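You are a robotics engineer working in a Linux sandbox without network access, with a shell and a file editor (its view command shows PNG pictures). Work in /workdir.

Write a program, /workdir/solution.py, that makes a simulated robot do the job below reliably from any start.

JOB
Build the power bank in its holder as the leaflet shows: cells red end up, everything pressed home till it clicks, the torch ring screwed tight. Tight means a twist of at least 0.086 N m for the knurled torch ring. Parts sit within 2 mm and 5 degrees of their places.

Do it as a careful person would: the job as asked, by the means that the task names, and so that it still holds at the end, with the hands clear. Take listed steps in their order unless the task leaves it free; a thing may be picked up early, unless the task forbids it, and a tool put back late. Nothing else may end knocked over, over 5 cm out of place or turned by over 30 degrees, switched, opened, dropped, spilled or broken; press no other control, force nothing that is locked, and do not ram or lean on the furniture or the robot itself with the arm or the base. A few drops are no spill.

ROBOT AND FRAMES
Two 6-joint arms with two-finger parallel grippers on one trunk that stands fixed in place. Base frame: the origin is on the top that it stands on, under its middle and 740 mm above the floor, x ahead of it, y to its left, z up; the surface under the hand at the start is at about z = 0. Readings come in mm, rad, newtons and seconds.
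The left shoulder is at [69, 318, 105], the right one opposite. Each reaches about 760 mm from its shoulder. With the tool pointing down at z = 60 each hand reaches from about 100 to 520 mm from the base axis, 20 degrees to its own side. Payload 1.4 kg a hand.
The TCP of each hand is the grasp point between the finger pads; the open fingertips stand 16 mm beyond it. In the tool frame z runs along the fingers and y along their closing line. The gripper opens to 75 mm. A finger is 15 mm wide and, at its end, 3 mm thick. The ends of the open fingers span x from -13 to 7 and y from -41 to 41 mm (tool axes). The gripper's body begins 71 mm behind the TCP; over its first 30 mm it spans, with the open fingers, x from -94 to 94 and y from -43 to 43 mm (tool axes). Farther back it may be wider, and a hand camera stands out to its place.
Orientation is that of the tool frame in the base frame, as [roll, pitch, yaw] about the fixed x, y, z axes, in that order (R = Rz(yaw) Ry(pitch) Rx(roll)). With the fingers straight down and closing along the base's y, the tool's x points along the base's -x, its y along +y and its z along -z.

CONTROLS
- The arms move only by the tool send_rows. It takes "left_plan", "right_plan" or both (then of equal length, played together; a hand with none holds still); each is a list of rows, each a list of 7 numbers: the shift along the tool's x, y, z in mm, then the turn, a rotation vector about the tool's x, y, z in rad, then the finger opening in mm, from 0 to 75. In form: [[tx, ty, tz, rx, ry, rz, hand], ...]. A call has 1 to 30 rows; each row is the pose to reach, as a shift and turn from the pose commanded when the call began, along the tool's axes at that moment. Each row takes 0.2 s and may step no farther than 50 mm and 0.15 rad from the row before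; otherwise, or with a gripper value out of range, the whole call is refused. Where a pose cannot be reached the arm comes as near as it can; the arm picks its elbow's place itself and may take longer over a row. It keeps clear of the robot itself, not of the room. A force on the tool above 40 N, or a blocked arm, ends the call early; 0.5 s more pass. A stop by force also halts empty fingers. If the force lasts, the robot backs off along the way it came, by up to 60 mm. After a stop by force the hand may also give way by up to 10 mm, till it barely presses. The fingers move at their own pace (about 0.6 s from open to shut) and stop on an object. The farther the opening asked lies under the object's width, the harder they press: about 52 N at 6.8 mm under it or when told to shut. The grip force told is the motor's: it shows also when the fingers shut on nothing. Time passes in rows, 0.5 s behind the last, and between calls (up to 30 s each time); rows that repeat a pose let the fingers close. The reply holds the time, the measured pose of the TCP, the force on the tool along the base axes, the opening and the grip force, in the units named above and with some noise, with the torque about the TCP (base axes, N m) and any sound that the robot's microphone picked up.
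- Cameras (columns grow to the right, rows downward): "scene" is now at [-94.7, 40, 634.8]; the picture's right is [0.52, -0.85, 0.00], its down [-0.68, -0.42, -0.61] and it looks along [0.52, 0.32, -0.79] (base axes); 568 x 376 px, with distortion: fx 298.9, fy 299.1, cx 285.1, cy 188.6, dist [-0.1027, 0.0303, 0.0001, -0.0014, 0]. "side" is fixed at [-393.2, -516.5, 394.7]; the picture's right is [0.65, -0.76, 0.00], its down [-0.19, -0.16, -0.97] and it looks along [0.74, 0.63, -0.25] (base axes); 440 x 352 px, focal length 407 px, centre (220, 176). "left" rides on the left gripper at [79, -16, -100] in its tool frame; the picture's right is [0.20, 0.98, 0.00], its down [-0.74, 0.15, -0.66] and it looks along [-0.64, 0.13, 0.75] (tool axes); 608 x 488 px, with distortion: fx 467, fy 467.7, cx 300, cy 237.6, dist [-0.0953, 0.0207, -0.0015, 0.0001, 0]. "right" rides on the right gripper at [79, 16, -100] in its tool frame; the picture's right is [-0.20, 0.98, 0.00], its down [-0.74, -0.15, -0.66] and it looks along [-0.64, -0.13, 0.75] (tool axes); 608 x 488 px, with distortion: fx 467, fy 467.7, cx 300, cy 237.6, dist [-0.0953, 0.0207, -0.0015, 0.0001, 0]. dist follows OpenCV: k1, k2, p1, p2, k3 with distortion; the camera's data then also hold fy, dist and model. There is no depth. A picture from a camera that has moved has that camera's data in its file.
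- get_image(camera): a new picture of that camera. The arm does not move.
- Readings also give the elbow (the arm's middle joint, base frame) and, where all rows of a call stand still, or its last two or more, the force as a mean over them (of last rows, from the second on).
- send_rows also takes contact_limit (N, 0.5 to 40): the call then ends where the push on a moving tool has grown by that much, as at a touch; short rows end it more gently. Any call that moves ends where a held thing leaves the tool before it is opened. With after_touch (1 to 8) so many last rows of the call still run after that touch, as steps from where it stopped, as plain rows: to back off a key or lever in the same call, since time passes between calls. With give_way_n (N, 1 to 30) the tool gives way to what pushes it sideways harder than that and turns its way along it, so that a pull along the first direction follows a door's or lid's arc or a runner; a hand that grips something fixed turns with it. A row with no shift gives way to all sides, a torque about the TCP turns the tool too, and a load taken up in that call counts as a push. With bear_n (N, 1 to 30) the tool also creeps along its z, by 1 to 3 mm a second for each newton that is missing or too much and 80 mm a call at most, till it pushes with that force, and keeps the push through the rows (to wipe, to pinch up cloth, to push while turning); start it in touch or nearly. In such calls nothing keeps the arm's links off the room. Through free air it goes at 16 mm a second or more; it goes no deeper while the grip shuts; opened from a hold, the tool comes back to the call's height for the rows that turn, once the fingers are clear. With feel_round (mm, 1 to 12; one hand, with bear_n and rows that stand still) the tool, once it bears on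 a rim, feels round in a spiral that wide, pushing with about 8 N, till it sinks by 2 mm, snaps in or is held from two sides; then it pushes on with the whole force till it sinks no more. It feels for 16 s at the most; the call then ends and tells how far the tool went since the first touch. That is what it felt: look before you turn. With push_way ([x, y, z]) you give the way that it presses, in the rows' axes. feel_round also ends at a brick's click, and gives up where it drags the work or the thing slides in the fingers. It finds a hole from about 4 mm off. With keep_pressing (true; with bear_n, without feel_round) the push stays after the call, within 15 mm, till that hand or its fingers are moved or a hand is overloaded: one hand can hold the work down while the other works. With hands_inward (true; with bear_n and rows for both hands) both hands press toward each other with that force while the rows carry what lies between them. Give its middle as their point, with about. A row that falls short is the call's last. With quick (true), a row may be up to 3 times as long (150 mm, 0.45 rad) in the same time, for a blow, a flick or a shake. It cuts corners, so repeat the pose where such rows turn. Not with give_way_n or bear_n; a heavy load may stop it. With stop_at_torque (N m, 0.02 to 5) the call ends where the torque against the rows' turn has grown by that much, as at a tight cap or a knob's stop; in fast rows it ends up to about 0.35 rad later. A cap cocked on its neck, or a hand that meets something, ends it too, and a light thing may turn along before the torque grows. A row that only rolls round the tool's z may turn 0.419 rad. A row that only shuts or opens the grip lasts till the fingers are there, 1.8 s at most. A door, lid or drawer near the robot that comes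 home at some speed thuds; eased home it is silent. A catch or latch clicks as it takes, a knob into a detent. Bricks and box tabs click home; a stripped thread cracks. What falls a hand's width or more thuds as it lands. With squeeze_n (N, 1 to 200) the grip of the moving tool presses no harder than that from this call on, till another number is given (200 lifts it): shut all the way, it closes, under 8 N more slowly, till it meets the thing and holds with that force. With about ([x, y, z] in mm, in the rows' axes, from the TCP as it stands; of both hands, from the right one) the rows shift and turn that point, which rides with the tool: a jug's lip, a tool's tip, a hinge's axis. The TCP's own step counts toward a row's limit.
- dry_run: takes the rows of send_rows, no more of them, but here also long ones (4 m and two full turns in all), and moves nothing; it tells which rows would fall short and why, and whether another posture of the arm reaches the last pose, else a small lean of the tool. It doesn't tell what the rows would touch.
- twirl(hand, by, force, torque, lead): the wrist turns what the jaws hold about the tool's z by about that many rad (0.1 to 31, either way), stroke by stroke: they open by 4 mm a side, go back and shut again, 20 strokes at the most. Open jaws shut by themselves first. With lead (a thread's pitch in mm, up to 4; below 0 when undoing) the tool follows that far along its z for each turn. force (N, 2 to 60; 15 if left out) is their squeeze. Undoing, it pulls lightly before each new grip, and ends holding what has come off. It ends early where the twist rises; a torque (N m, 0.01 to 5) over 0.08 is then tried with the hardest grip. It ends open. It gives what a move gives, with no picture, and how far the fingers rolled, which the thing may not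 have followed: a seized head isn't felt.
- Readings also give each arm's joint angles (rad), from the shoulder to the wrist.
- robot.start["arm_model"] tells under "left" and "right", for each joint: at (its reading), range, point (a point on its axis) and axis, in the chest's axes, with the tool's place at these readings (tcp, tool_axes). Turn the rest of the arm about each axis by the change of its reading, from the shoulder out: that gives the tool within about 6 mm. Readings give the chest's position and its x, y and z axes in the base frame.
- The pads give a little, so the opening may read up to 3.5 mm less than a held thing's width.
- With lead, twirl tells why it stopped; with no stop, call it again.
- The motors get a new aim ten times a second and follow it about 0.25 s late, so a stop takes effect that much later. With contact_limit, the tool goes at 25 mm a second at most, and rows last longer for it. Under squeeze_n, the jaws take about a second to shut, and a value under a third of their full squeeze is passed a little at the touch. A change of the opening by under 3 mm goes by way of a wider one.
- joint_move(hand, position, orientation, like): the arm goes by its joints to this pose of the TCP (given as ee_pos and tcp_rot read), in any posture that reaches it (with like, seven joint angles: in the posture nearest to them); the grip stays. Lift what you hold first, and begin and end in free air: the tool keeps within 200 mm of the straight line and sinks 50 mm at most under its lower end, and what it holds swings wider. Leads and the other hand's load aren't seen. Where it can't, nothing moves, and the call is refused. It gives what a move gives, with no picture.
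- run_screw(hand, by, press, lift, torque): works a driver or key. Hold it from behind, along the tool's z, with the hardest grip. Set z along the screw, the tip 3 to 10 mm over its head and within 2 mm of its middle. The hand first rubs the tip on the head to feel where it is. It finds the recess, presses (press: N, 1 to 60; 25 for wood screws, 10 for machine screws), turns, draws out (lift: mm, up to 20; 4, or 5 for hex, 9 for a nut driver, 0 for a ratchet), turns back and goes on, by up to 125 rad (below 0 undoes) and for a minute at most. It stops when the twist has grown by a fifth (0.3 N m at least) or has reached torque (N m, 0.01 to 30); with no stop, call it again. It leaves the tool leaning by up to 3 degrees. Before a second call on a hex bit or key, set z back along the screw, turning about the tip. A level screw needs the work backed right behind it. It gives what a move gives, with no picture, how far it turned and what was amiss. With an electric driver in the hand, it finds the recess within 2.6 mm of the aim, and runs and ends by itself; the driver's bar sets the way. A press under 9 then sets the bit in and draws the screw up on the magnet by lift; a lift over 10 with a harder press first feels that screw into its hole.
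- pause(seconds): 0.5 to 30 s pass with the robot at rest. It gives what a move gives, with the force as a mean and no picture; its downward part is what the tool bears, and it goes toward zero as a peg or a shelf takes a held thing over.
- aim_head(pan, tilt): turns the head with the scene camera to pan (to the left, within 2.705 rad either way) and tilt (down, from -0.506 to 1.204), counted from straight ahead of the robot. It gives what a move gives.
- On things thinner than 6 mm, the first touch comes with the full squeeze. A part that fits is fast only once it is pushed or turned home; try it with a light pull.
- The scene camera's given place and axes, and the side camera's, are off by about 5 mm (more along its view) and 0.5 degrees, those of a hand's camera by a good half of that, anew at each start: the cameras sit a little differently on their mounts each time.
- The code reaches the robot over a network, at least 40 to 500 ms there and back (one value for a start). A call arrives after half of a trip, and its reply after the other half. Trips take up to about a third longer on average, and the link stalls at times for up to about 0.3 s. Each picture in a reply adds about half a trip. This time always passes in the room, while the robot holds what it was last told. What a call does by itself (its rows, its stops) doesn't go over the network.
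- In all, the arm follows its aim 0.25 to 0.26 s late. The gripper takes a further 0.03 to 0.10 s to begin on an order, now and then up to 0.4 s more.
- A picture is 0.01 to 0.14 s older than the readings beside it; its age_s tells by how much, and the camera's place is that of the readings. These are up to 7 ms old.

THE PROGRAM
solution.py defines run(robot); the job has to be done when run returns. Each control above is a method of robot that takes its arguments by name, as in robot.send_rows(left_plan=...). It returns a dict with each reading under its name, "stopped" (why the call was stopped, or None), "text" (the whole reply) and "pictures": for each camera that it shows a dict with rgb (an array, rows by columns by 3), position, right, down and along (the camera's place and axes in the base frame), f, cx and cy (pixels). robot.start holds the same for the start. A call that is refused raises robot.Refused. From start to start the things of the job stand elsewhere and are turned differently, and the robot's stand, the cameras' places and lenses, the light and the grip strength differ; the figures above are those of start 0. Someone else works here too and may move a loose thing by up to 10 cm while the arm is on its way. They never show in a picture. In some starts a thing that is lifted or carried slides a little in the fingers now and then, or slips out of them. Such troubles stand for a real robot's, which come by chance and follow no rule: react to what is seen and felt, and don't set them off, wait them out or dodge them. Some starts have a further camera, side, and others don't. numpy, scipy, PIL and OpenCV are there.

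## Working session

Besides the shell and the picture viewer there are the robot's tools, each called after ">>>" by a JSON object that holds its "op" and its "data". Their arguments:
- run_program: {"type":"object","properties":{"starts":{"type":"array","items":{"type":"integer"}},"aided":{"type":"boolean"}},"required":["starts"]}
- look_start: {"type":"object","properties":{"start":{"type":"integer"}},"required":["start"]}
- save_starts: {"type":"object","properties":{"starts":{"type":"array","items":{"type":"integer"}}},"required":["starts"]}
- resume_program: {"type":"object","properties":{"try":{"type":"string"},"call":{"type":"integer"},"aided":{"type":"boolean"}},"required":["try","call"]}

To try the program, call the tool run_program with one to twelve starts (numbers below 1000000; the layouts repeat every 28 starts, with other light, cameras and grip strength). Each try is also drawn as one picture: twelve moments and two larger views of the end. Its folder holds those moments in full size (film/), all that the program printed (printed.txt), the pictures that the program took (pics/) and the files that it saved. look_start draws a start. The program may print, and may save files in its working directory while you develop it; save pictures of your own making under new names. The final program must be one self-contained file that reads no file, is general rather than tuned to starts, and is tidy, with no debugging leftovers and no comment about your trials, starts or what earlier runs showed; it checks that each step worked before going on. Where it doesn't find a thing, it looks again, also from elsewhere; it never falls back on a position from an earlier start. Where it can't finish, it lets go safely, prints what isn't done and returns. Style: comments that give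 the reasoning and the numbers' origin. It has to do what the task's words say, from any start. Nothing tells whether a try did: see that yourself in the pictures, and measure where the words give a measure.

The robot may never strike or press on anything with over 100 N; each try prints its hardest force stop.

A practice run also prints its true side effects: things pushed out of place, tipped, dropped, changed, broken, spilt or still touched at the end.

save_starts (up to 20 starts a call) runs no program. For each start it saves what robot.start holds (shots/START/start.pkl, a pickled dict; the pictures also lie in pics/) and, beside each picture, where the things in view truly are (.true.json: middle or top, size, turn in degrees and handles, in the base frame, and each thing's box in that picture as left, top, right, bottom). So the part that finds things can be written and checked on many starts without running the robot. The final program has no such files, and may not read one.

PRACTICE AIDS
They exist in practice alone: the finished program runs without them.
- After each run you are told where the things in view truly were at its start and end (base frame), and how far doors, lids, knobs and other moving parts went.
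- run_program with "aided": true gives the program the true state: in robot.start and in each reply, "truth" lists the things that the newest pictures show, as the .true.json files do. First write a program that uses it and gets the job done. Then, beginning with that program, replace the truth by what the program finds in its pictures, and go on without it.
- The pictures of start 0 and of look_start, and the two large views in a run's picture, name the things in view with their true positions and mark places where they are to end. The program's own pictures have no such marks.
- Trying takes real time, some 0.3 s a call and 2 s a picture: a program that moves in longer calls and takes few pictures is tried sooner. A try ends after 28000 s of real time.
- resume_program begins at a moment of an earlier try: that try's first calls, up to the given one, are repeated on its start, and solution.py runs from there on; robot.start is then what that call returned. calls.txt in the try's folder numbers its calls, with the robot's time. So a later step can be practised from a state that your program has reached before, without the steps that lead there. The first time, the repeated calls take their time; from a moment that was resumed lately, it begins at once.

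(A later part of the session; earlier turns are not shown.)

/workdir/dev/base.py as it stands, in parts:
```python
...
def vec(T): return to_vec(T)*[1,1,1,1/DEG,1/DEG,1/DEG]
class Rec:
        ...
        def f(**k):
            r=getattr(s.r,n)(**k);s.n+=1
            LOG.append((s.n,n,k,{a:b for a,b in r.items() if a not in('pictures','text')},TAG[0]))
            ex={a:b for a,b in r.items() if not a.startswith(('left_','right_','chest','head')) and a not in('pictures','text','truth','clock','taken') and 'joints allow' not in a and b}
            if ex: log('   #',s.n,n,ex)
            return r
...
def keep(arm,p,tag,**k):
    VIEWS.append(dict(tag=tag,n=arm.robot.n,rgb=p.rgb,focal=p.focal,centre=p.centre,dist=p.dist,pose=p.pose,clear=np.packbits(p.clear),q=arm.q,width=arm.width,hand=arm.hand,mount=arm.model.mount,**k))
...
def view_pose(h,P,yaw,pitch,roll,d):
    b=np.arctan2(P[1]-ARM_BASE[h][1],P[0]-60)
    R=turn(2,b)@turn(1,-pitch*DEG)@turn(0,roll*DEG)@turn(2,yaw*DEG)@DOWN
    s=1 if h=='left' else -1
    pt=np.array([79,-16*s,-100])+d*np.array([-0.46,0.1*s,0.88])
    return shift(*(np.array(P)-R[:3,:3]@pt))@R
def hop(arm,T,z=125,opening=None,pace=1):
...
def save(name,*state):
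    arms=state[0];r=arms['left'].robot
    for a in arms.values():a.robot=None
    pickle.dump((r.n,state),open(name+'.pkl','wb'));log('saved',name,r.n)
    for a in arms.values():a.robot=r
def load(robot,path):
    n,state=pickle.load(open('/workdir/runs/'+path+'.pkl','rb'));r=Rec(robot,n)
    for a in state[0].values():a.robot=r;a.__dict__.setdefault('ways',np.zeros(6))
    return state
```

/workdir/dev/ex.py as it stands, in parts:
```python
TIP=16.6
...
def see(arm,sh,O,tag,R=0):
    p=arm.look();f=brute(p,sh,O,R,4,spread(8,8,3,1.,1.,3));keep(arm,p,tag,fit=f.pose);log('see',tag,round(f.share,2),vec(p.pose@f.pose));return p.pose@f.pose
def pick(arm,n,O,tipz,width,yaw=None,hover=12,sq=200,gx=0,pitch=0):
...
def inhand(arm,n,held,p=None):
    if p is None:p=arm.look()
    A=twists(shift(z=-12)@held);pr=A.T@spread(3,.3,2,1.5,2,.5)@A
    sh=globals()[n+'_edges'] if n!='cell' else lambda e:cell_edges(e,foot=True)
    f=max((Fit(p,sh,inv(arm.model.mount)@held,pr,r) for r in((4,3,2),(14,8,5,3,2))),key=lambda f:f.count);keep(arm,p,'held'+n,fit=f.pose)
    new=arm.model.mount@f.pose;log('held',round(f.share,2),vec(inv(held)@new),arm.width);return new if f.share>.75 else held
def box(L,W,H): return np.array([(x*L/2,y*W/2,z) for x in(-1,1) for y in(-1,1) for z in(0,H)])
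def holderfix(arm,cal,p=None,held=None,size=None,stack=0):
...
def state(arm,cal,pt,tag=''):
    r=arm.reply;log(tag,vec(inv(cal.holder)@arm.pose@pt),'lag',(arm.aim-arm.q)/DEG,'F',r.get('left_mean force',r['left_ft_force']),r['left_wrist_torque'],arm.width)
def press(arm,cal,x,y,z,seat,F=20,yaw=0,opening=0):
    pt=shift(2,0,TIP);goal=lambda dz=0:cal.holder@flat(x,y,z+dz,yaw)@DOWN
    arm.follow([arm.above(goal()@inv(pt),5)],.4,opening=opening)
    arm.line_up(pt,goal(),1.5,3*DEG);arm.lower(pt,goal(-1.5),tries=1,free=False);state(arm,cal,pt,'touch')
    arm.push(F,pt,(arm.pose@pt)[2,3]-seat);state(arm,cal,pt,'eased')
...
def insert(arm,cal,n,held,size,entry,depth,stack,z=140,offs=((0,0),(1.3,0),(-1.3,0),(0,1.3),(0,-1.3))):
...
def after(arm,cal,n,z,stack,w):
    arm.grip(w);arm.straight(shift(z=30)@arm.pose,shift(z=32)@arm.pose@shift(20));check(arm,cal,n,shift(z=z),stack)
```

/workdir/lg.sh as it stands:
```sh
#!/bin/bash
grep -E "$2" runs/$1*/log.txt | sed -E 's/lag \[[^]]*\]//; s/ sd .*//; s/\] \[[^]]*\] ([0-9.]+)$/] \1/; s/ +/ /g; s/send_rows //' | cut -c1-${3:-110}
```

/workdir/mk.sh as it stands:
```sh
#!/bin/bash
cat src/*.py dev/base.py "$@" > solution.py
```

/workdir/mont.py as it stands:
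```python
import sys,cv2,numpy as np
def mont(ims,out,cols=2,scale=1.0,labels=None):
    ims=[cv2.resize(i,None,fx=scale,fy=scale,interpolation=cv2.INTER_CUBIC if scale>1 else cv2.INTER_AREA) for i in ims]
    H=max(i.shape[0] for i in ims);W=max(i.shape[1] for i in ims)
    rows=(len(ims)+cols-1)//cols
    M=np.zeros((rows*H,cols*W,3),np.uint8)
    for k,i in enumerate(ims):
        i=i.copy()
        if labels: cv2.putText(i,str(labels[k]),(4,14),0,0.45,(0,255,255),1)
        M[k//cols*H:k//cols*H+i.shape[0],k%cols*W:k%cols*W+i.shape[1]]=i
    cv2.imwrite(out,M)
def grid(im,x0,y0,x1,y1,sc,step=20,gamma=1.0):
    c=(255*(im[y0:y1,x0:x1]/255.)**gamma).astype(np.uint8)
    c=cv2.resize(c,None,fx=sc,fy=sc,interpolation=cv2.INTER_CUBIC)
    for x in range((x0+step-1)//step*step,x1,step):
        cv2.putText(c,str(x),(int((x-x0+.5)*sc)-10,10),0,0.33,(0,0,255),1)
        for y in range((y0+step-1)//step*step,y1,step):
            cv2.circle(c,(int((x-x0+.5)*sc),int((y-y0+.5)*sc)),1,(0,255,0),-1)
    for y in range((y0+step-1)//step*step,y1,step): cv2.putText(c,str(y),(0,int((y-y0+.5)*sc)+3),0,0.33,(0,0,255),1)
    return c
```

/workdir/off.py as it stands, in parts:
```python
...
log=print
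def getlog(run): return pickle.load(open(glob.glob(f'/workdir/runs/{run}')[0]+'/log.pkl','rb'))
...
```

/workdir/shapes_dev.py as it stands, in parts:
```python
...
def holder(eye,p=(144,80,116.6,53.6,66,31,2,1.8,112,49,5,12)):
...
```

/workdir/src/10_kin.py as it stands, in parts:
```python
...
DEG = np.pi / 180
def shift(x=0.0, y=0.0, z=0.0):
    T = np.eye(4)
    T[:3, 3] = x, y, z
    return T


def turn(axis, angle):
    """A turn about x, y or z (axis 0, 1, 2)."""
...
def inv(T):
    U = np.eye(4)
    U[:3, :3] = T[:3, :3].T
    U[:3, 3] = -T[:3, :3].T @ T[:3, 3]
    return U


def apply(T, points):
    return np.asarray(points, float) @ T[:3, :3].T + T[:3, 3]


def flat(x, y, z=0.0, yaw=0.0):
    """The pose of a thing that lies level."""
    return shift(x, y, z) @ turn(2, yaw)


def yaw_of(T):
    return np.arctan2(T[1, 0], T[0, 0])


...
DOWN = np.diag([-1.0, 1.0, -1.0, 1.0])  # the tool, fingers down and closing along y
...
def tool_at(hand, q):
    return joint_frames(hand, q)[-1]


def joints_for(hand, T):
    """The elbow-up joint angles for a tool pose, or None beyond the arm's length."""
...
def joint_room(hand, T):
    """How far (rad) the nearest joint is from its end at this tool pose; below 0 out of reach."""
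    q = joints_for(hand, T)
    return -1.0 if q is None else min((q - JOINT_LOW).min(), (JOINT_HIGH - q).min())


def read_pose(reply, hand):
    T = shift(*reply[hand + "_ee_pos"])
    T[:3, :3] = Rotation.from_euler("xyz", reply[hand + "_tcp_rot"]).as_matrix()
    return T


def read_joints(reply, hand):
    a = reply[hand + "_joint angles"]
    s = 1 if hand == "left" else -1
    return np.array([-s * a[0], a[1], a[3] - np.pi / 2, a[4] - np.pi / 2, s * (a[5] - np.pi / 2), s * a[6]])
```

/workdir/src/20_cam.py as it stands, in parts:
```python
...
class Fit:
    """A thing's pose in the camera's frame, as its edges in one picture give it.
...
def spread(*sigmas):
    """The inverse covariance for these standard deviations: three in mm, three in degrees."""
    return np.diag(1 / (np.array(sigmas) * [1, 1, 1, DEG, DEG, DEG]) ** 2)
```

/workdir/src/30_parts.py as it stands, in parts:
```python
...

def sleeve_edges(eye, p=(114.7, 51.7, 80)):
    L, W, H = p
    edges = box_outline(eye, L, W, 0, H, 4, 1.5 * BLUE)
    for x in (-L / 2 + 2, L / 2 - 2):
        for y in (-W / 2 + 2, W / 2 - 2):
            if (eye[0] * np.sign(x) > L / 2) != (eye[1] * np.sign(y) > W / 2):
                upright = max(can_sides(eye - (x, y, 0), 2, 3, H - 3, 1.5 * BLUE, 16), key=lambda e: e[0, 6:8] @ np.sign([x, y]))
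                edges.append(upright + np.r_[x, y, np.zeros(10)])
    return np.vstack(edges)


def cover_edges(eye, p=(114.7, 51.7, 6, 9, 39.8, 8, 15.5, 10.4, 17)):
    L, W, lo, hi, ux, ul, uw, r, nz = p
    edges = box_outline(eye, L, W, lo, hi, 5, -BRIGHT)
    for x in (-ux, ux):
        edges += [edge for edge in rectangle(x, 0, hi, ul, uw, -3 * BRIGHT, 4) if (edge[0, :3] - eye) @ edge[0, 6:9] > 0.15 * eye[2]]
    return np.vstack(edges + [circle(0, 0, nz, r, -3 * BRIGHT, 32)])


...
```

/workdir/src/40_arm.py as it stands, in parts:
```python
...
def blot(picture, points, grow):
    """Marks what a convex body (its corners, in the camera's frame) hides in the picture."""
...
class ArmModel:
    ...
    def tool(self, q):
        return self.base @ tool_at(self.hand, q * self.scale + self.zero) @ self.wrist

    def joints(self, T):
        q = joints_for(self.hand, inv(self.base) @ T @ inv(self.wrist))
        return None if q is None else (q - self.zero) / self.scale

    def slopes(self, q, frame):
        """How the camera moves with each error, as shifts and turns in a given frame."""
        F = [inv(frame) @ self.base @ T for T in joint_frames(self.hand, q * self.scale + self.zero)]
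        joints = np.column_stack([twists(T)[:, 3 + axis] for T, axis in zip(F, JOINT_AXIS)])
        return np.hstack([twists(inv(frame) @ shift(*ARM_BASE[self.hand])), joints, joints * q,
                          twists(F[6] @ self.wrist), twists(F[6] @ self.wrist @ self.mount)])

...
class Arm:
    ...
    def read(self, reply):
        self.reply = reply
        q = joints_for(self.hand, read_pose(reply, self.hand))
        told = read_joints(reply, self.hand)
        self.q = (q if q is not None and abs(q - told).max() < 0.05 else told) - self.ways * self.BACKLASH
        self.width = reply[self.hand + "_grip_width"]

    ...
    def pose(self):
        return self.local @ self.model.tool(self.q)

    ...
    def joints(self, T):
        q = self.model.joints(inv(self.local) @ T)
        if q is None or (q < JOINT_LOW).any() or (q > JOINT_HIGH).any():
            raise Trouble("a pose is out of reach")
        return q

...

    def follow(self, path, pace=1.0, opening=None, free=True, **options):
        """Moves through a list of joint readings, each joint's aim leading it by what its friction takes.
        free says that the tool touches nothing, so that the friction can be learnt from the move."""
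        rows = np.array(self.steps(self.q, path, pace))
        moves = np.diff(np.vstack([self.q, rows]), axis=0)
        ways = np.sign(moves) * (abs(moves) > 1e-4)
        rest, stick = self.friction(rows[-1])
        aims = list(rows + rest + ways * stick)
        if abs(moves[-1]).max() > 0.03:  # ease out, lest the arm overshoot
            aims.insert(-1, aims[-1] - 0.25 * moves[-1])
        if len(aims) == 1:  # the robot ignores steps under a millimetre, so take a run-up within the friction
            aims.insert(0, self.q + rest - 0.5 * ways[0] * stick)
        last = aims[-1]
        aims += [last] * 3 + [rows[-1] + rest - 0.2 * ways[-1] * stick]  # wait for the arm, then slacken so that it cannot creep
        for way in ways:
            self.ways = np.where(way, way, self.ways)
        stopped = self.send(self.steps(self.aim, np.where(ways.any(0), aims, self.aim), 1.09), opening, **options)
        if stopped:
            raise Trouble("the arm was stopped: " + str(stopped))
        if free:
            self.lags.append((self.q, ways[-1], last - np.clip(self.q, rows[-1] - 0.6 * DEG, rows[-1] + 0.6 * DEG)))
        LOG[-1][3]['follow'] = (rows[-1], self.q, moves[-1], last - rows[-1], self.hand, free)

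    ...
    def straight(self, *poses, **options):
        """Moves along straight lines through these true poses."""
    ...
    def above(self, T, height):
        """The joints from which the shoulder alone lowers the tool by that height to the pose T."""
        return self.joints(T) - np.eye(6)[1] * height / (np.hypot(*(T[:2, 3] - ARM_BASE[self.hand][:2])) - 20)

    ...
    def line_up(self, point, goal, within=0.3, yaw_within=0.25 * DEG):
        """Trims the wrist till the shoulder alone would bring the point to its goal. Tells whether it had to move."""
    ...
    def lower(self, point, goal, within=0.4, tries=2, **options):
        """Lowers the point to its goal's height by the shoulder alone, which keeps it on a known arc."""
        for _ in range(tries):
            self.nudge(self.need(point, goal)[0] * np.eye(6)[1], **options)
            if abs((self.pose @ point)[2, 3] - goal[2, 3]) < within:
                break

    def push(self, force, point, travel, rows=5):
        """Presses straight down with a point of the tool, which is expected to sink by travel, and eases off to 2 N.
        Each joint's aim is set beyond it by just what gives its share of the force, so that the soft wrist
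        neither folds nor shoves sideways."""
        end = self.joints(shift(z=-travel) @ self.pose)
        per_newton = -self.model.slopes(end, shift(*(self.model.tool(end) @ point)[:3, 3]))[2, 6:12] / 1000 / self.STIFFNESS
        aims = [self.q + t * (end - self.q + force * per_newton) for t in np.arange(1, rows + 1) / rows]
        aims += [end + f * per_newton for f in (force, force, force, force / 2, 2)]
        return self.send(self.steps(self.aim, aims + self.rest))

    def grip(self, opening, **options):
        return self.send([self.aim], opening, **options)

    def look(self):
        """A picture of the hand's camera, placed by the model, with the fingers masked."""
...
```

View /workdir/start0/pics/000_side.png

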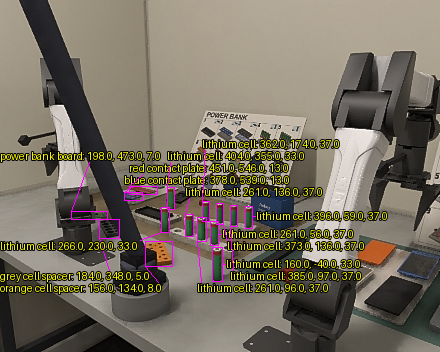

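```bash
cd /workdir && python3 - <<'E'
import re
s=open('src/40_arm.py').read()
s=s.replace('''def follow(self, path, pace=1.0, opening=None, free=True, **options):''','''def follow(self, path, pace=1.0, opening=None, free=True, bear=0.0, **options):''')
s=s.replace('''        aims = list(rows + rest + ways * stick)
''','''        aims = list(rows + rest + ways * stick + [bear * self.per_newton(q, shift(z=16)) for q in rows])
''')
s=s.replace('''        per_newton = -self.model.slopes(end, shift(*(self.model.tool(end) @ point)[:3, 3]))[2, 6:12] / 1000 / self.STIFFNESS
''','''        per_newton = self.per_newton(end, point)
''')
s=s.replace('''    def push(self''','''    def per_newton(self, q, point):
        """How far each joint's aim has to lie beyond it for a point of the tool to press straight down with 1 N."""
        return -self.model.slopes(q, shift(*(self.model.tool(q) @ point)[:3, 3]))[2, 6:12] / 1000 / self.STIFFNESS

    def push(self''')
open('src/40_arm.py','w').write(s)
s=open('src/30_parts.py').read()
s=s.replace('p=(114.7, 51.7, 80)','p=(115.7, 52.7, 80)').replace('p=(114.7, 51.7, 6, 9, 39.8, 8, 15.5, 10.4, 17)','p=(115.8, 52.8, 6, 9, 40, 8, 15.5, 10.5, 17)')
open('src/30_parts.py','w').write(s)
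E
cat > dev/e4.py <<'E'
def reffix(arm,cal,n,z,p=None,held=None,size=None):
    if p is None:p=arm.look()
    c=p.clear.copy();R=cal.holder@shift(z=z)
    if held is not None: blot(p,apply(inv(arm.model.mount)@held,box(*size)),3)
    g=inv(p.pose)@R;f=Fit(p,globals()[n+'_edges'],g,spread(1.5,1.5,1,.2,.2,.3),(10,6,4,3,2));keep(arm,p,n,fit=f.pose);p.clear=c
    arm.local=R@inv(arm.model.tool(arm.q)@arm.model.mount@f.pose);p.pose=arm.pose@arm.model.mount
    log('ref',round(f.share,2),f.count,vec(inv(g)@f.pose));return p
def around(arm,cal,tag,vs):
    for v in vs:
        T=view_pose(arm.hand,cal.holder[:3,3]+[0,0,80],*v)
        if joint_room(arm.hand,T)<0.08 or T[2,3]<135: log('skip',v,T[2,3]);continue
        hop(arm,T,150,opening=75);p=holderfix(arm,cal,stack=96);keep(arm,p,tag,holder=cal.holder)
VS=((0,0,0,150),(-80,0,0,150),(-40,15,10,150),(45,10,0,150),(83,0,0,150),(83,20,20,130),(0,30,0,170),(-90,20,-25,140))
def over(arm,cal,n,held,size,z):
    rel=cal.holder@shift(z=z);hop(arm,shift(z=15)@rel@inv(held),140);arm.follow([arm.above(rel@inv(held),6)],.3)
    for k in range(3):
        p=reffix(arm,cal,'cover',87,None,held,size);held=inhand(arm,n,held,p)
        if not arm.line_up(held,rel,.4+.1*k,3*DEG):break
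    return held
def main(robot):
    arms,cal,held=load(robot,'013_start0/s3');arm=arms['left'];arm.lags=[];pt=shift(z=TIP)
    S=lambda n,h=None:save(n,arms,cal,h)
    log('=== sleeve')
    O=flat(497,50,0,78*DEG);G=shift(0,0,45)@turn(0,-10*DEG)@shift(z=TIP)@DOWN
    hop(arm,flat(400,130,140,78*DEG)@DOWN,140,opening=75);arm.follow([arm.joints(shift(z=45)@O@G)],.5);O=see(arm,sleeve_edges,O,'sleeve',4)
    arm.straight(shift(z=40)@O@G,O@G,pace=.3);arm.grip(0);arm.straight(shift(z=40)@arm.pose,pace=.3);held=inhand(arm,'sleeve',inv(shift(0,0,45+TIP)@DOWN))
    arm.follow([arm.joints(shift(-40,10,85)@O@G@turn(0,5*DEG)),arm.joints(cal.holder@shift(z=90)@inv(held))],.5)
    arm.straight(cal.holder@shift(z=26)@inv(held),pace=.3)
    for k in range(2):
        p=holderfix(arm,cal,None,held,(115,52,80));held=inhand(arm,'sleeve',held,p);arm.line_up(held,cal.holder@shift(z=19),.5,.5*DEG)
    arm.lower(held,cal.holder@shift(z=14),tries=1,free=False);state(arm,cal,held,'low')
    for F in(6,12): arm.push(F,pt,1);state(arm,cal,held,'eased')
    arm.grip(66);arm.straight(shift(z=45)@arm.pose);after(arm,cal,'sleeve',13,92,75);around(arm,cal,'asleeve',VS[:5]);S('sleeve');log('=== cover')
    held=pick(arm,'cover',flat(502,405,0,18.5*DEG),4,52,pitch=8)
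    held=insert(arm,cal,'cover',held,(115,52,10),93,4,92,offs=[(0,0),(1,0),(-1,0)])
    for F in(6,12): arm.push(F,pt,1);state(arm,cal,held,'eased')
    after(arm,cal,'cover',87,95,62);around(arm,cal,'acover',VS);S('cover');log('=== reflector')
    held=pick(arm,'reflector',flat(552,166),4.5,20,yaw=-15*DEG,pitch=18)
    held=over(arm,cal,'reflector',held,(20,20,10),104)
    arm.lower(held,cal.holder@shift(z=100),tries=1,free=False);state(arm,cal,held,'low')
    p=reffix(arm,cal,'cover',87,None,held,(20,20,10));held=inhand(arm,'reflector',held,p);state(arm,cal,held,'low');S('rlow',held)
    arm.grip(32);keep(arm,arm.look(),'rel');arm.straight(shift(z=20)@arm.pose,pace=.3);keep(arm,arm.look(),'rel')
    press(arm,cal,0,0,108,104,12,opening=14);after(arm,cal,'reflector',94,95,60);around(arm,cal,'arefl',VS[2:6]);S('reflector');log('=== ring')
    held=pick(arm,'ring',flat(501,304),3,31,yaw=70*DEG)
    held=over(arm,cal,'ring',held,(32,32,12),104)
    arm.lower(held,cal.holder@shift(z=100),tries=1,free=False);state(arm,cal,held,'low')
    arm.push(5,pt,1);state(arm,cal,held,'eased');keep(arm,arm.look(),'pre');S('ring',held)
    screw(arm,cal,held,5)
def screw(arm,cal,held,n,sq=15):
    for k in range(n):
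        z=(arm.pose@held)[2,3];a0=yaw_of(inv(cal.holder)@arm.pose@held)
        at=lambda a,dz=0:cal.holder@flat(0,0,z+dz,a)@inv(held)
        for h in range(2):
            arm.follow([arm.joints(at(a0-a*DEG,-a/180)) for a in np.arange(10,61,10)+60*h],.7,free=False,bear=3);state(arm,cal,held,'turned')
        p=reffix(arm,cal,'cover',87,None,held,(32,32,12));h2=inhand(arm,'ring',held,p);state(arm,cal,h2,'ring at')
        arm.grip(44);z=(arm.pose@held)[2,3]
        arm.follow([arm.joints(at(-a*DEG)) for a in np.arange(110,-1,-10)],1);state(arm,cal,held,'back')
        p=reffix(arm,cal,'cover',87,None,held,(32,32,12));h2=inhand(arm,'ring',held,p);state(arm,cal,h2,'ring at')
        arm.line_up(held,at(0),.8,5*DEG)
        arm.grip(0,squeeze_n=sq);state(arm,cal,held,'gripped');save('screw%d'%k,{'left':arm},cal,held)
E
./mk.sh dev/ex.py dev/e4.py; cat > t9.py <<'E'
from off import *
exec(open('dev/e4.py').read())
for v in VS:
    T=view_pose('left',[315,330,80],*v);print(v,joint_room('left',T),T[:3,3])
E
python3 t9.py
```

```text
(0, 0, 0, 150) 0.2599815264639317 [324.81 332.16 112.  ]
(-80, 0, 0, 150) 0.27142316416897316 [318.83 320.71 112.  ]
(-40, 15, 10, 150) 0.49647068708033737 [316.42 318.96 111.64]
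(45, 10, 0, 150) 0.4307503346640208 [314.8  337.81 112.62]
(83, 0, 0, 150) 0.2713119262709486 [314.05 340.   112.  ]
(83, 20, 20, 130) 0.5975155565501562 [305.99 342.36  98.74]
(0, 30, 0, 170) 0.6734343668628806 [291.17 326.19 123.35]
(-90, 20, -25, 140) 0.33982864888351316 [308.03 325.73 106.24]
```

```bash
cd /workdir && sed -i 's/^VS=.*/VS=((0,0,0,185),(-80,0,0,185),(-40,15,10,190),(45,10,0,185),(83,0,0,185),(83,20,20,190),(0,30,0,210),(-90,20,-25,200))/' dev/e4.py && ./mk.sh dev/ex.py dev/e4.py; python3 t9.py
```

```text
(0, 0, 0, 185) 0.14529759669047596 [309.23 326.8  142.8 ]
(-80, 0, 0, 185) 0.14873170356937562 [310.85 335.12 142.8 ]
(-40, 15, 10, 190) 0.3540308703596692 [290.83 318.48 142.28]
(45, 10, 0, 185) 0.3104813542140781 [302.39 322.39 141.4 ]
(83, 0, 0, 185) 0.1490267494690566 [317.47 323.89 142.8 ]
(83, 20, 20, 190) 0.3531089855269065 [300.03 296.86 137.21]
(0, 30, 0, 210) 0.519949692420933 [258.34 318.3  144.64]
(-90, 20, -25, 200) 0.043239654599284805 [284.61 370.63 138.19]
```

>>> {"op": "resume_program", "data": {"try": "013_start0", "call": 112, "aided": true}}

```text
start 0: the program ran to its end; ended at 571 s after 181 calls; force stops 1, the hardest at 40 N; side effects: none; picture: runs/019_start0/film.png
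truly, at the start (base frame, mm): blue contact plate middle [378.0, 539.0, 13.0], turned -83.0 degrees; red contact plate middle [451.0, 546.0, 13.0], turned -87.0 degrees; torch reflector middle [549.0, 168.0, 5.0], turned 77.0 degrees; grey cell spacer middle [184.0, 348.0, 5.0], turned -113.0 degrees; lithium cell middle [266.0, 230.0, 33.0], turned 7.0 degrees; lithium cell middle [261.0, 136.0, 37.0], turned -43.0 degrees; lithium cell middle [261.0, 96.0, 37.0], turned 4.0 degrees; lithium cell middle [261.0, 56.0, 37.0], turned 51.0 degrees; lithium cell middle [160.0, -40.0, 33.0], turned -10.0 degrees; lithium cell middle [404.0, 355.0, 33.0], turned 62.0 degrees; lithium cell middle [362.0, 174.0, 37.0], turned 68.0 degrees; lithium cell middle [373.0, 136.0, 37.0], turned 115.0 degrees; lithium cell middle [385.0, 97.0, 37.0], turned 162.0 degrees; lithium cell middle [396.0, 59.0, 37.0], turned -151.0 degrees; orange cell spacer middle [156.0, 134.0, 8.0], turned 58.0 degrees; power bank board middle [198.0, 473.0, 7.0], turned 143.0 degrees
truly, at the end (base frame, mm): red contact plate middle [451.0, 546.0, 13.0], turned -87.0 degrees; grey cell spacer middle [547.0, 164.0, 21.0], turned 164.0 degrees; lithium cell middle [266.0, 230.0, 33.0], turned 7.0 degrees; lithium cell middle [261.0, 136.0, 37.0], turned -43.0 degrees; lithium cell middle [261.0, 96.0, 37.0], turned 4.0 degrees; lithium cell middle [261.0, 56.0, 37.0], turned 51.0 degrees; lithium cell middle [160.0, -40.0, 33.0], turned -10.0 degrees; lithium cell middle [404.0, 355.0, 33.0], turned 62.0 degrees; lithium cell middle [362.0, 174.0, 37.0], turned 68.0 degrees; lithium cell middle [373.0, 136.0, 37.0], turned 115.0 degrees; lithium cell middle [385.0, 97.0, 37.0], turned 162.0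 degrees; lithium cell middle [396.0, 59.0, 37.0], turned -151.0 degrees; orange cell spacer middle [156.0, 134.0, 8.0], turned 58.0 degrees; power bank board middle [198.0, 473.0, 7.0], turned 143.0 degrees; blue metal sleeve middle [546.0, 163.0, 56.0], turned 164.0 degrees; power bank top middle [513.0, 430.0, 9.0], turned -163.0 degrees
Traceback (most recent call last):
  File "solution.py", line 768, in run
    try: main(robot)
         ~~~~^^^^^^^
  File "solution.py", line 937, in main
    screw(arm,cal,held,5)
    ~~~~~^^^^^^^^^^^^^^^^
  File "solution.py", line 943, in screw
    arm.follow([arm.joints(at(a0-a*DEG,-a/180)) for a in np.arange(10,61,10)+60*h],.7,free=False,bear=3);state(arm,cal,held,'turned')
                ~~~~~~~~~~^^^^^^^^^^^^^^^^^^^^^
  File "solution.py", line 606, in joints
    raise Trouble("a pose is out of reach")
sol.Trouble: a pose is out of reach
Traceback (most recent call last):
  File "solution.py", line 768, in run
    try: main(robot)
         ~~~~^^^^^^^
  File "solution.py", line 937, in main
    screw(arm,cal,held,5)
    ~~~~~^^^^^^^^^^^^^^^^
  File "solution.py", line 943, in screw
    arm.follow([arm.joints(at(a0-a*DEG,-a/180)) for a in np.arange(10,61,10)+60*h],.7,free=False,bear=3);state(arm,cal,held,'turned')
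                ~~~~~~~~~~^^^^^^^^^^^^^^^^^^^^^
  File "solution.py", line 606, in joints
    raise Trouble("a pose is out of reach")
sol.Trouble: a pose is out of reach
```

```bash
cd /workdir; ./lg.sh 019 "===|#|^low|MISS|^eased|^check|^width|^saved|^touch|^see|^ring at|^gripped" 200; grep turned runs/019*/log.txt | sed -E 's/ +/ /g'
```

```text
=== sleeve
see sleeve 0.98 [498.06 52.81 2.94 -0.93 0.78 78.82]
low [-0.59 0.56 15.37 2.09 0.36 -0.2 ] F [0.0, -0.3, 0.5] 52.7
eased [-0.93 0.46 13.87 1.98 0.29 -0.31] F [1.7, 0.6, 0.6] 52.7
 # 133 {'heard': 'snap'}
eased [-0.83 0.1 13.56 1.81 0.29 -0.42] F [4.9, 1.2, 4.1] 52.7
check sleeve 0.96 [-2.18 -0.01 12.51 0.41 1.47 -0.21] []
saved sleeve 148
=== cover
see cover 0.15 [500.24 403.69 5.27 -0.5 -4.16 15.46]
see cover 0.16 [500.63 405.32 4. -0.7 -4.39 17.56]
width 0.0 37.3
low [ 0.51 -0.43 89.25 0.79 0.28 -0.14] F [2.8, 0.7, 1.2] 0.0
low [ 0.35 -0.52 89.31 0.78 0.27 -0.2 ] F [2.8, 0.7, 1.2] 0.0
eased [ 0.27 2.69 84.64 1.8 0.3 -0.15] F [1.0, -0.1, -0.2] 0.0
eased [ 0.3 8.34 75.41 3.68 0.35 -0.17] F [-1.3, -0.2, -3.0] 0.0
check cover 0.24 [-1. 4.83 93. -0.06 -8.13 4.05] []
saved cover 192
=== reflector
see reflector 0.52 [547.53 172.19 7.56 -0.63 -1.79 -14.9 ]
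see reflector 0.25 [552.21 174.17 4.97 -0.03 0.09 -15.05]
 # 205 {'stopped': 'stopped in row 1 (left hand): the force on the tool passed its limit at 40 N (the readings are from after the stop); the commanded pose is now the measured one', 'stops so far': '1
width 0.1 39.8
 # 206 {'stops so far': '1, the hardest at 40 N'}
 # 208 {'stops so far': '1, the hardest at 40 N'}
 # 209 {'stops so far': '1, the hardest at 40 N'}
 # 211 {'stops so far': '1, the hardest at 40 N'}
 # 212 {'stops so far': '1, the hardest at 40 N'}
 # 213 {'stops so far': '1, the hardest at 40 N'}
 # 214 {'stops so far': '1, the hardest at 40 N'}
 # 215 {'stops so far': '1, the hardest at 40 N'}
 # 216 {'stops so far': '1, the hardest at 40 N'}
 # 218 {'stops so far': '1, the hardest at 40 N'}
 # 219 {'stops so far': '1, the hardest at 40 N'}
 # 220 {'stops so far': '1, the hardest at 40 N'}
 # 221 {'stops so far': '1, the hardest at 40 N'}
 # 222 {'stops so far': '1, the hardest at 40 N'}
 # 223 {'stops so far': '1, the hardest at 40 N'}
 # 225 {'stops so far': '1, the hardest at 40 N'}
 # 226 {'stops so far': '1, the hardest at 40 N'}
 # 227 {'stops so far': '1, the hardest at 40 N'}
 # 228 {'stops so far': '1, the hardest at 40 N'}
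 # 229 {'stops so far': '1, the hardest at 40 N'}
 # 230 {'stops so far': '1, the hardest at 40 N'}
 # 231 {'stops so far': '1, the hardest at 40 N'}
low [ 0.37 -3.1 102.82 -0.26 0.7 -0.04] F [3.3, -0.3, 0.3] 0.1
low [ 0.36 -4.45 102.57 -0.26 0.7 0.06] F [3.3, -0.3, 0.3] 0.1
saved rlow 232
 # 233 {'stops so far': '1, the hardest at 40 N'}
 # 235 {'stops so far': '1, the hardest at 40 N'}
 # 237 {'stops so far': '1, the hardest at 40 N'}
 # 238 {'stops so far': '1, the hardest at 40 N'}
 # 239 {'stops so far': '1, the hardest at 40 N'}
 # 240 {'stops so far': '1, the hardest at 40 N'}
touch [ -0.81 -1.88 108.37 -0.21 -179.49 1.3 ] F [3.7, 1.3, 0.4] 14.2
 # 241 {'stops so far': '1, the hardest at 40 N'}
eased [ 0.19 1.45 98.38 -0.41 -179.76 0.37] F [-0.1, 0.6, -2.5] 14.2
 # 242 {'stops so far': '1, the hardest at 40 N'}
 # 243 {'stops so far': '1, the hardest at 40 N'}
check reflector 0.32 [-0.36 3.36 97.75 -0.66 19.56 0.1 ] []
 # 245 {'stops so far': '1, the hardest at 40 N'}
 # 247 {'stops so far': '1, the hardest at 40 N'}
 # 249 {'stops so far': '1, the hardest at 40 N'}
 # 251 {'stops so far': '1, the hardest at 40 N'}
saved reflector 252
=== ring
 # 253 {'stops so far': '1, the hardest at 40 N'}
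see ring 0.96 [499.23 302.4 0.01 -0.74 0.89 70.01]
 # 255 {'stops so far': '1, the hardest at 40 N'}
see ring 0.85 [499.65 303.89 0.84 -0.47 0.33 70. ]
 # 257 {'stops so far': '1, the hardest at 40 N'}
 # 258 {'stops so far': '1, the hardest at 40 N'}
 # 259 {'stops so far': '1, the hardest at 40 N'}
 # 260 {'stops so far': '1, the hardest at 40 N'}
width 31.5 51.9
 # 261 {'stops so far': '1, the hardest at 40 N'}
 # 263 {'stops so far': '1, the hardest at 40 N'}
 # 264 {'stops so far': '1, the hardest at 40 N'}
 # 266 {'stops so far': '1, the hardest at 40 N'}
 # 267 {'stops so far': '1, the hardest at 40 N'}
 # 268 {'stops so far': '1, the hardest at 40 N'}
 # 269 {'stops so far': '1, the hardest at 40 N'}
 # 270 {'stops so far': '1, the hardest at 40 N'}
 # 271 {'stops so far': '1, the hardest at 40 N'}
 # 273 {'stops so far': '1, the hardest at 40 N'}
 # 274 {'stops so far': '1, the hardest at 40 N'}
 # 276 {'stops so far': '1, the hardest at 40 N'}
low [ 0.5 -0.68 102.18 0.49 -0.78 0.05] F [0.2, 0.0, 0.1] 31.5
 # 277 {'stops so far': '1, the hardest at 40 N'}
eased [ 0.05 1.38 99.5 0.89 -0.87 0.11] F [-0.7, -0.3, -1.7] 31.5
saved ring 278
 # 279 {'stops so far': '1, the hardest at 40 N'}
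 # 280 {'stops so far': '1, the hardest at 40 N'}
ring at [ 1.47 -0.78 99.51 -0.57 -0.52 -119.62] F [1.2, -0.8, -1.8] 31.5
 # 282 {'heard': 'thud', 'stops so far': '1, the hardest at 40 N'}
 # 283 {'stops so far': '1, the hardest at 40 N'}
ring at [ -1.07 1.26 101.15 -0.33 0. -0.05] F [-2.3, -0.3, -1.7] 44.4
 # 285 {'stops so far': '1, the hardest at 40 N'}
 # 286 {'stops so far': '1, the hardest at 40 N'}
 # 287 {'stops so far': '1, the hardest at 40 N'}
 # 288 {'stops so far': '1, the hardest at 40 N'}
 # 289 {'stops so far': '1, the hardest at 40 N'}
 # 290 {'stops so far': '1, the hardest at 40 N'}
 # 291 {'stops so far': '1, the hardest at 40 N'}
 # 292 {'stops so far': '1, the hardest at 40 N'}
gripped [ -2.58 -8.68 102.93 -28.12 -0.49 -119.74] F [-1.78, -0.88, -0.5] 0.0
saved screw0 292
 # 293 {'stops so far': '1, the hardest at 40 N'}
turned [ 1.4 0.33 98.21 -0.17 0.05 -59.57] lag [-0.59 0.8 -0.85 1.36 0.85 0.48] F [-3.0, -2.1, -3.7] [-0.02, -0.11, 0.05] 31.5
turned [ 1.32 -1.03 99.21 -1. -0.77 -119.62] lag [-0.55 1.31 -1. 1.7 0.93 0.47] F [1.2, -0.8, -1.8] [-0.03, -0.14, -0.01] 31.5
turned [ 1.21 0.85 101.98 -0.16 -1.1 -179.35] lag [-0.28 1.36 -1.31 1.49 0.65 0.3 ] F [-1.1, 0.2, -1.4] [-0.07, 0.09, 0.02] 0.0
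```

```bash
cd /workdir
cat dev/survey.py; python3 - <<'E'
from off import *
L,V=getlog('018_start0')
R=[l[3] for l in L if 'right_ee_pos' in l[3]]
np.set_printoptions(precision=4)
for k in('right_ee_pos','right_tcp_rot','right_joint angles','right_elbow','right_grip_width','right_ft_force','right_wrist_torque'):
    a=np.array([r[k] for r in R]);a=np.abs(a);print(k,a.std(0))
print(np.array([tool_at('right',read_joints(r,'right'))[:3,3] for r in R]).std(0))
d=np.array([joints_for('left',read_pose(r,'left'))-read_joints(r,'left') for r in R])/DEG;print(d.mean(0),d.std(0))
import json
print([t for l in getlog('019_start0')[0] if 'truth' in l[3] for t in l[3]['truth'] if t['name'] not in('lithium cell',) and ('top' in t['name'] or 'ring' in t['name'] or 'foot' in t['name'] or 'base' in t['name'])][::12][:6])
print({t['name'] for r in('019_start0','018_start0') for l in getlog(r)[0] if 'truth' in l[3] for t in l[3]['truth']})
E
```

```text
import pickle,os
def run(robot):
    cmd={};st=robot.start
    for h in('left','right'):
        T=read_pose(st,h);T=cmd[h]=flat(T[0,3],T[1,3],140)@DOWN
        robot.joint_move(hand=h,position=[float(v) for v in T[:3,3]],orientation=[float(v) for v in Rotation.from_matrix(T[:3,:3]).as_euler('xyz')])
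    plan={}
    for h in cmd:
        q=joints_for(h,cmd[h]);q1=np.array([0,-50,5,-60,0,0])*DEG
        plan[h+'_plan']=[[*map(float,to_vec(inv(cmd[h])@tool_at(h,q+(q1-q)*i/22))),75] for i in range(1,23)]
    r=robot.send_rows(**plan)
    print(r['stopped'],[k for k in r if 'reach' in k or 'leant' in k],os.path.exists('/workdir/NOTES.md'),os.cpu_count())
    for pan in(-0.55,0.1,0.75):
        robot.aim_head(pan=pan,tilt=0.98); robot.get_image(camera='scene')
right_ee_pos [0.     0.0279 0.0114]
right_tcp_rot [0.0007 0.     0.0006]
right_joint angles [0. 0. 0. 0. 0. 0. 0.]
right_elbow [0. 0. 0.]
right_grip_width 2.842170943040401e-14
right_ft_force [0.2735 0.3149 0.2721]
right_wrist_torque [0.0129 0.0125 0.0123]
[0. 0. 0.]
[ 0.0071 -0.0012 -0.0124  0.0085 -0.002   0.0062] [0.0443 0.0528 0.058  0.0549 0.0487 0.0595]
[]
{'lithium cell', 'blue contact plate', 'torch reflector', 'orange cell spacer', 'grey cell spacer', 'red contact plate', 'power bank board'}
```

```bash
cd /workdir && python3 - <<'E'
from off import *
np.set_printoptions(precision=3)
L=getlog('018_start0')[0]+getlog('017_start0')[0]
R=[l[3] for l in L if 'left_ee_pos' in l[3]]
A=[];B=[];M=[]
for a,b in zip(R,R[1:]):
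    if 'follow' in b and b['follow'][5] and abs(b['follow'][2][:3]).max()==0:
        A.append(joints_for('left',read_pose(b,'left'))-joints_for('left',read_pose(a,'left')));B.append(read_joints(b,'left')-read_joints(a,'left'));M.append(b['follow'][2]==0)
A,B,M=np.array(A)/DEG,np.array(B)/DEG,np.array(M)
for n,X in(('tcp',A),('told',B),('mean',(A+B)/2)): print(n,np.array([X[M[:,j],j].std() for j in range(6)]))
print(len(A));print(B[:12]);print(A[:12])
print([r['left_elbow'] for r in R[20:32]])
E
```

```text
tcp [0.413 0.118 0.771 1.399 0.603 0.416]
told [0.418 0.115 0.774 1.396 0.586 0.425]
mean [0.414 0.112 0.772 1.397 0.594 0.419]
172
[[-0.057 -0.115  0.115 -0.458 -0.401  0.115]
 [-0.115  0.115  0.     0.401  0.115  0.   ]
 [-0.229  0.172  0.115 -0.229  0.286  0.   ]
 [ 0.115  0.     0.115 -0.286  0.     0.   ]
 [-0.115  0.     0.     0.     0.115  0.115]
 [ 0.     0.     0.     0.     0.     0.   ]
 [ 0.115  0.     0.    -0.115  0.057 -0.115]
 [ 0.115  0.     0.     0.    -0.057  0.   ]
 [-0.115  0.     0.     0.     0.     0.   ]
 [-0.115  0.     0.     0.     0.057  0.   ]
 [ 0.115  0.     0.     0.     0.     0.   ]
 [ 0.115  0.115 -0.115  0.     0.     0.   ]]
[[-0.133  0.003  0.024 -0.532 -0.364  0.149]
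 [-0.099  0.001  0.038  0.385  0.179 -0.093]
 [-0.186  0.182  0.061 -0.149  0.191  0.075]
 [ 0.021 -0.036  0.098 -0.298  0.082  0.065]
 [-0.063  0.02  -0.001 -0.033  0.054 -0.055]
 [ 0.     0.     0.     0.     0.     0.   ]
 [ 0.078  0.061  0.016 -0.043  0.18   0.035]
 [ 0.152 -0.079  0.066 -0.099 -0.139 -0.159]
 [-0.135  0.007 -0.006  0.002  0.001  0.02 ]
 [-0.02   0.018 -0.022 -0.003  0.058  0.017]
 [ 0.086  0.007 -0.007  0.002  0.001  0.028]
 [ 0.042  0.163 -0.159  0.052  0.069  0.076]]
[[60.4, 300.3, 370.9], [71.0, 299.5, 366.9], [71.0, 299.5, 366.9], [71.0, 299.5, 366.9], [61.5, 299.5, 365.9], [61.5, 299.5, 365.9], [61.5, 299.5, 365.9], [61.5, 299.5, 365.9], [61.4, 299.9, 367.6], [61.4, 299.9, 367.6], [61.4, 299.9, 367.6], [61.4, 299.9, 367.6]]
```

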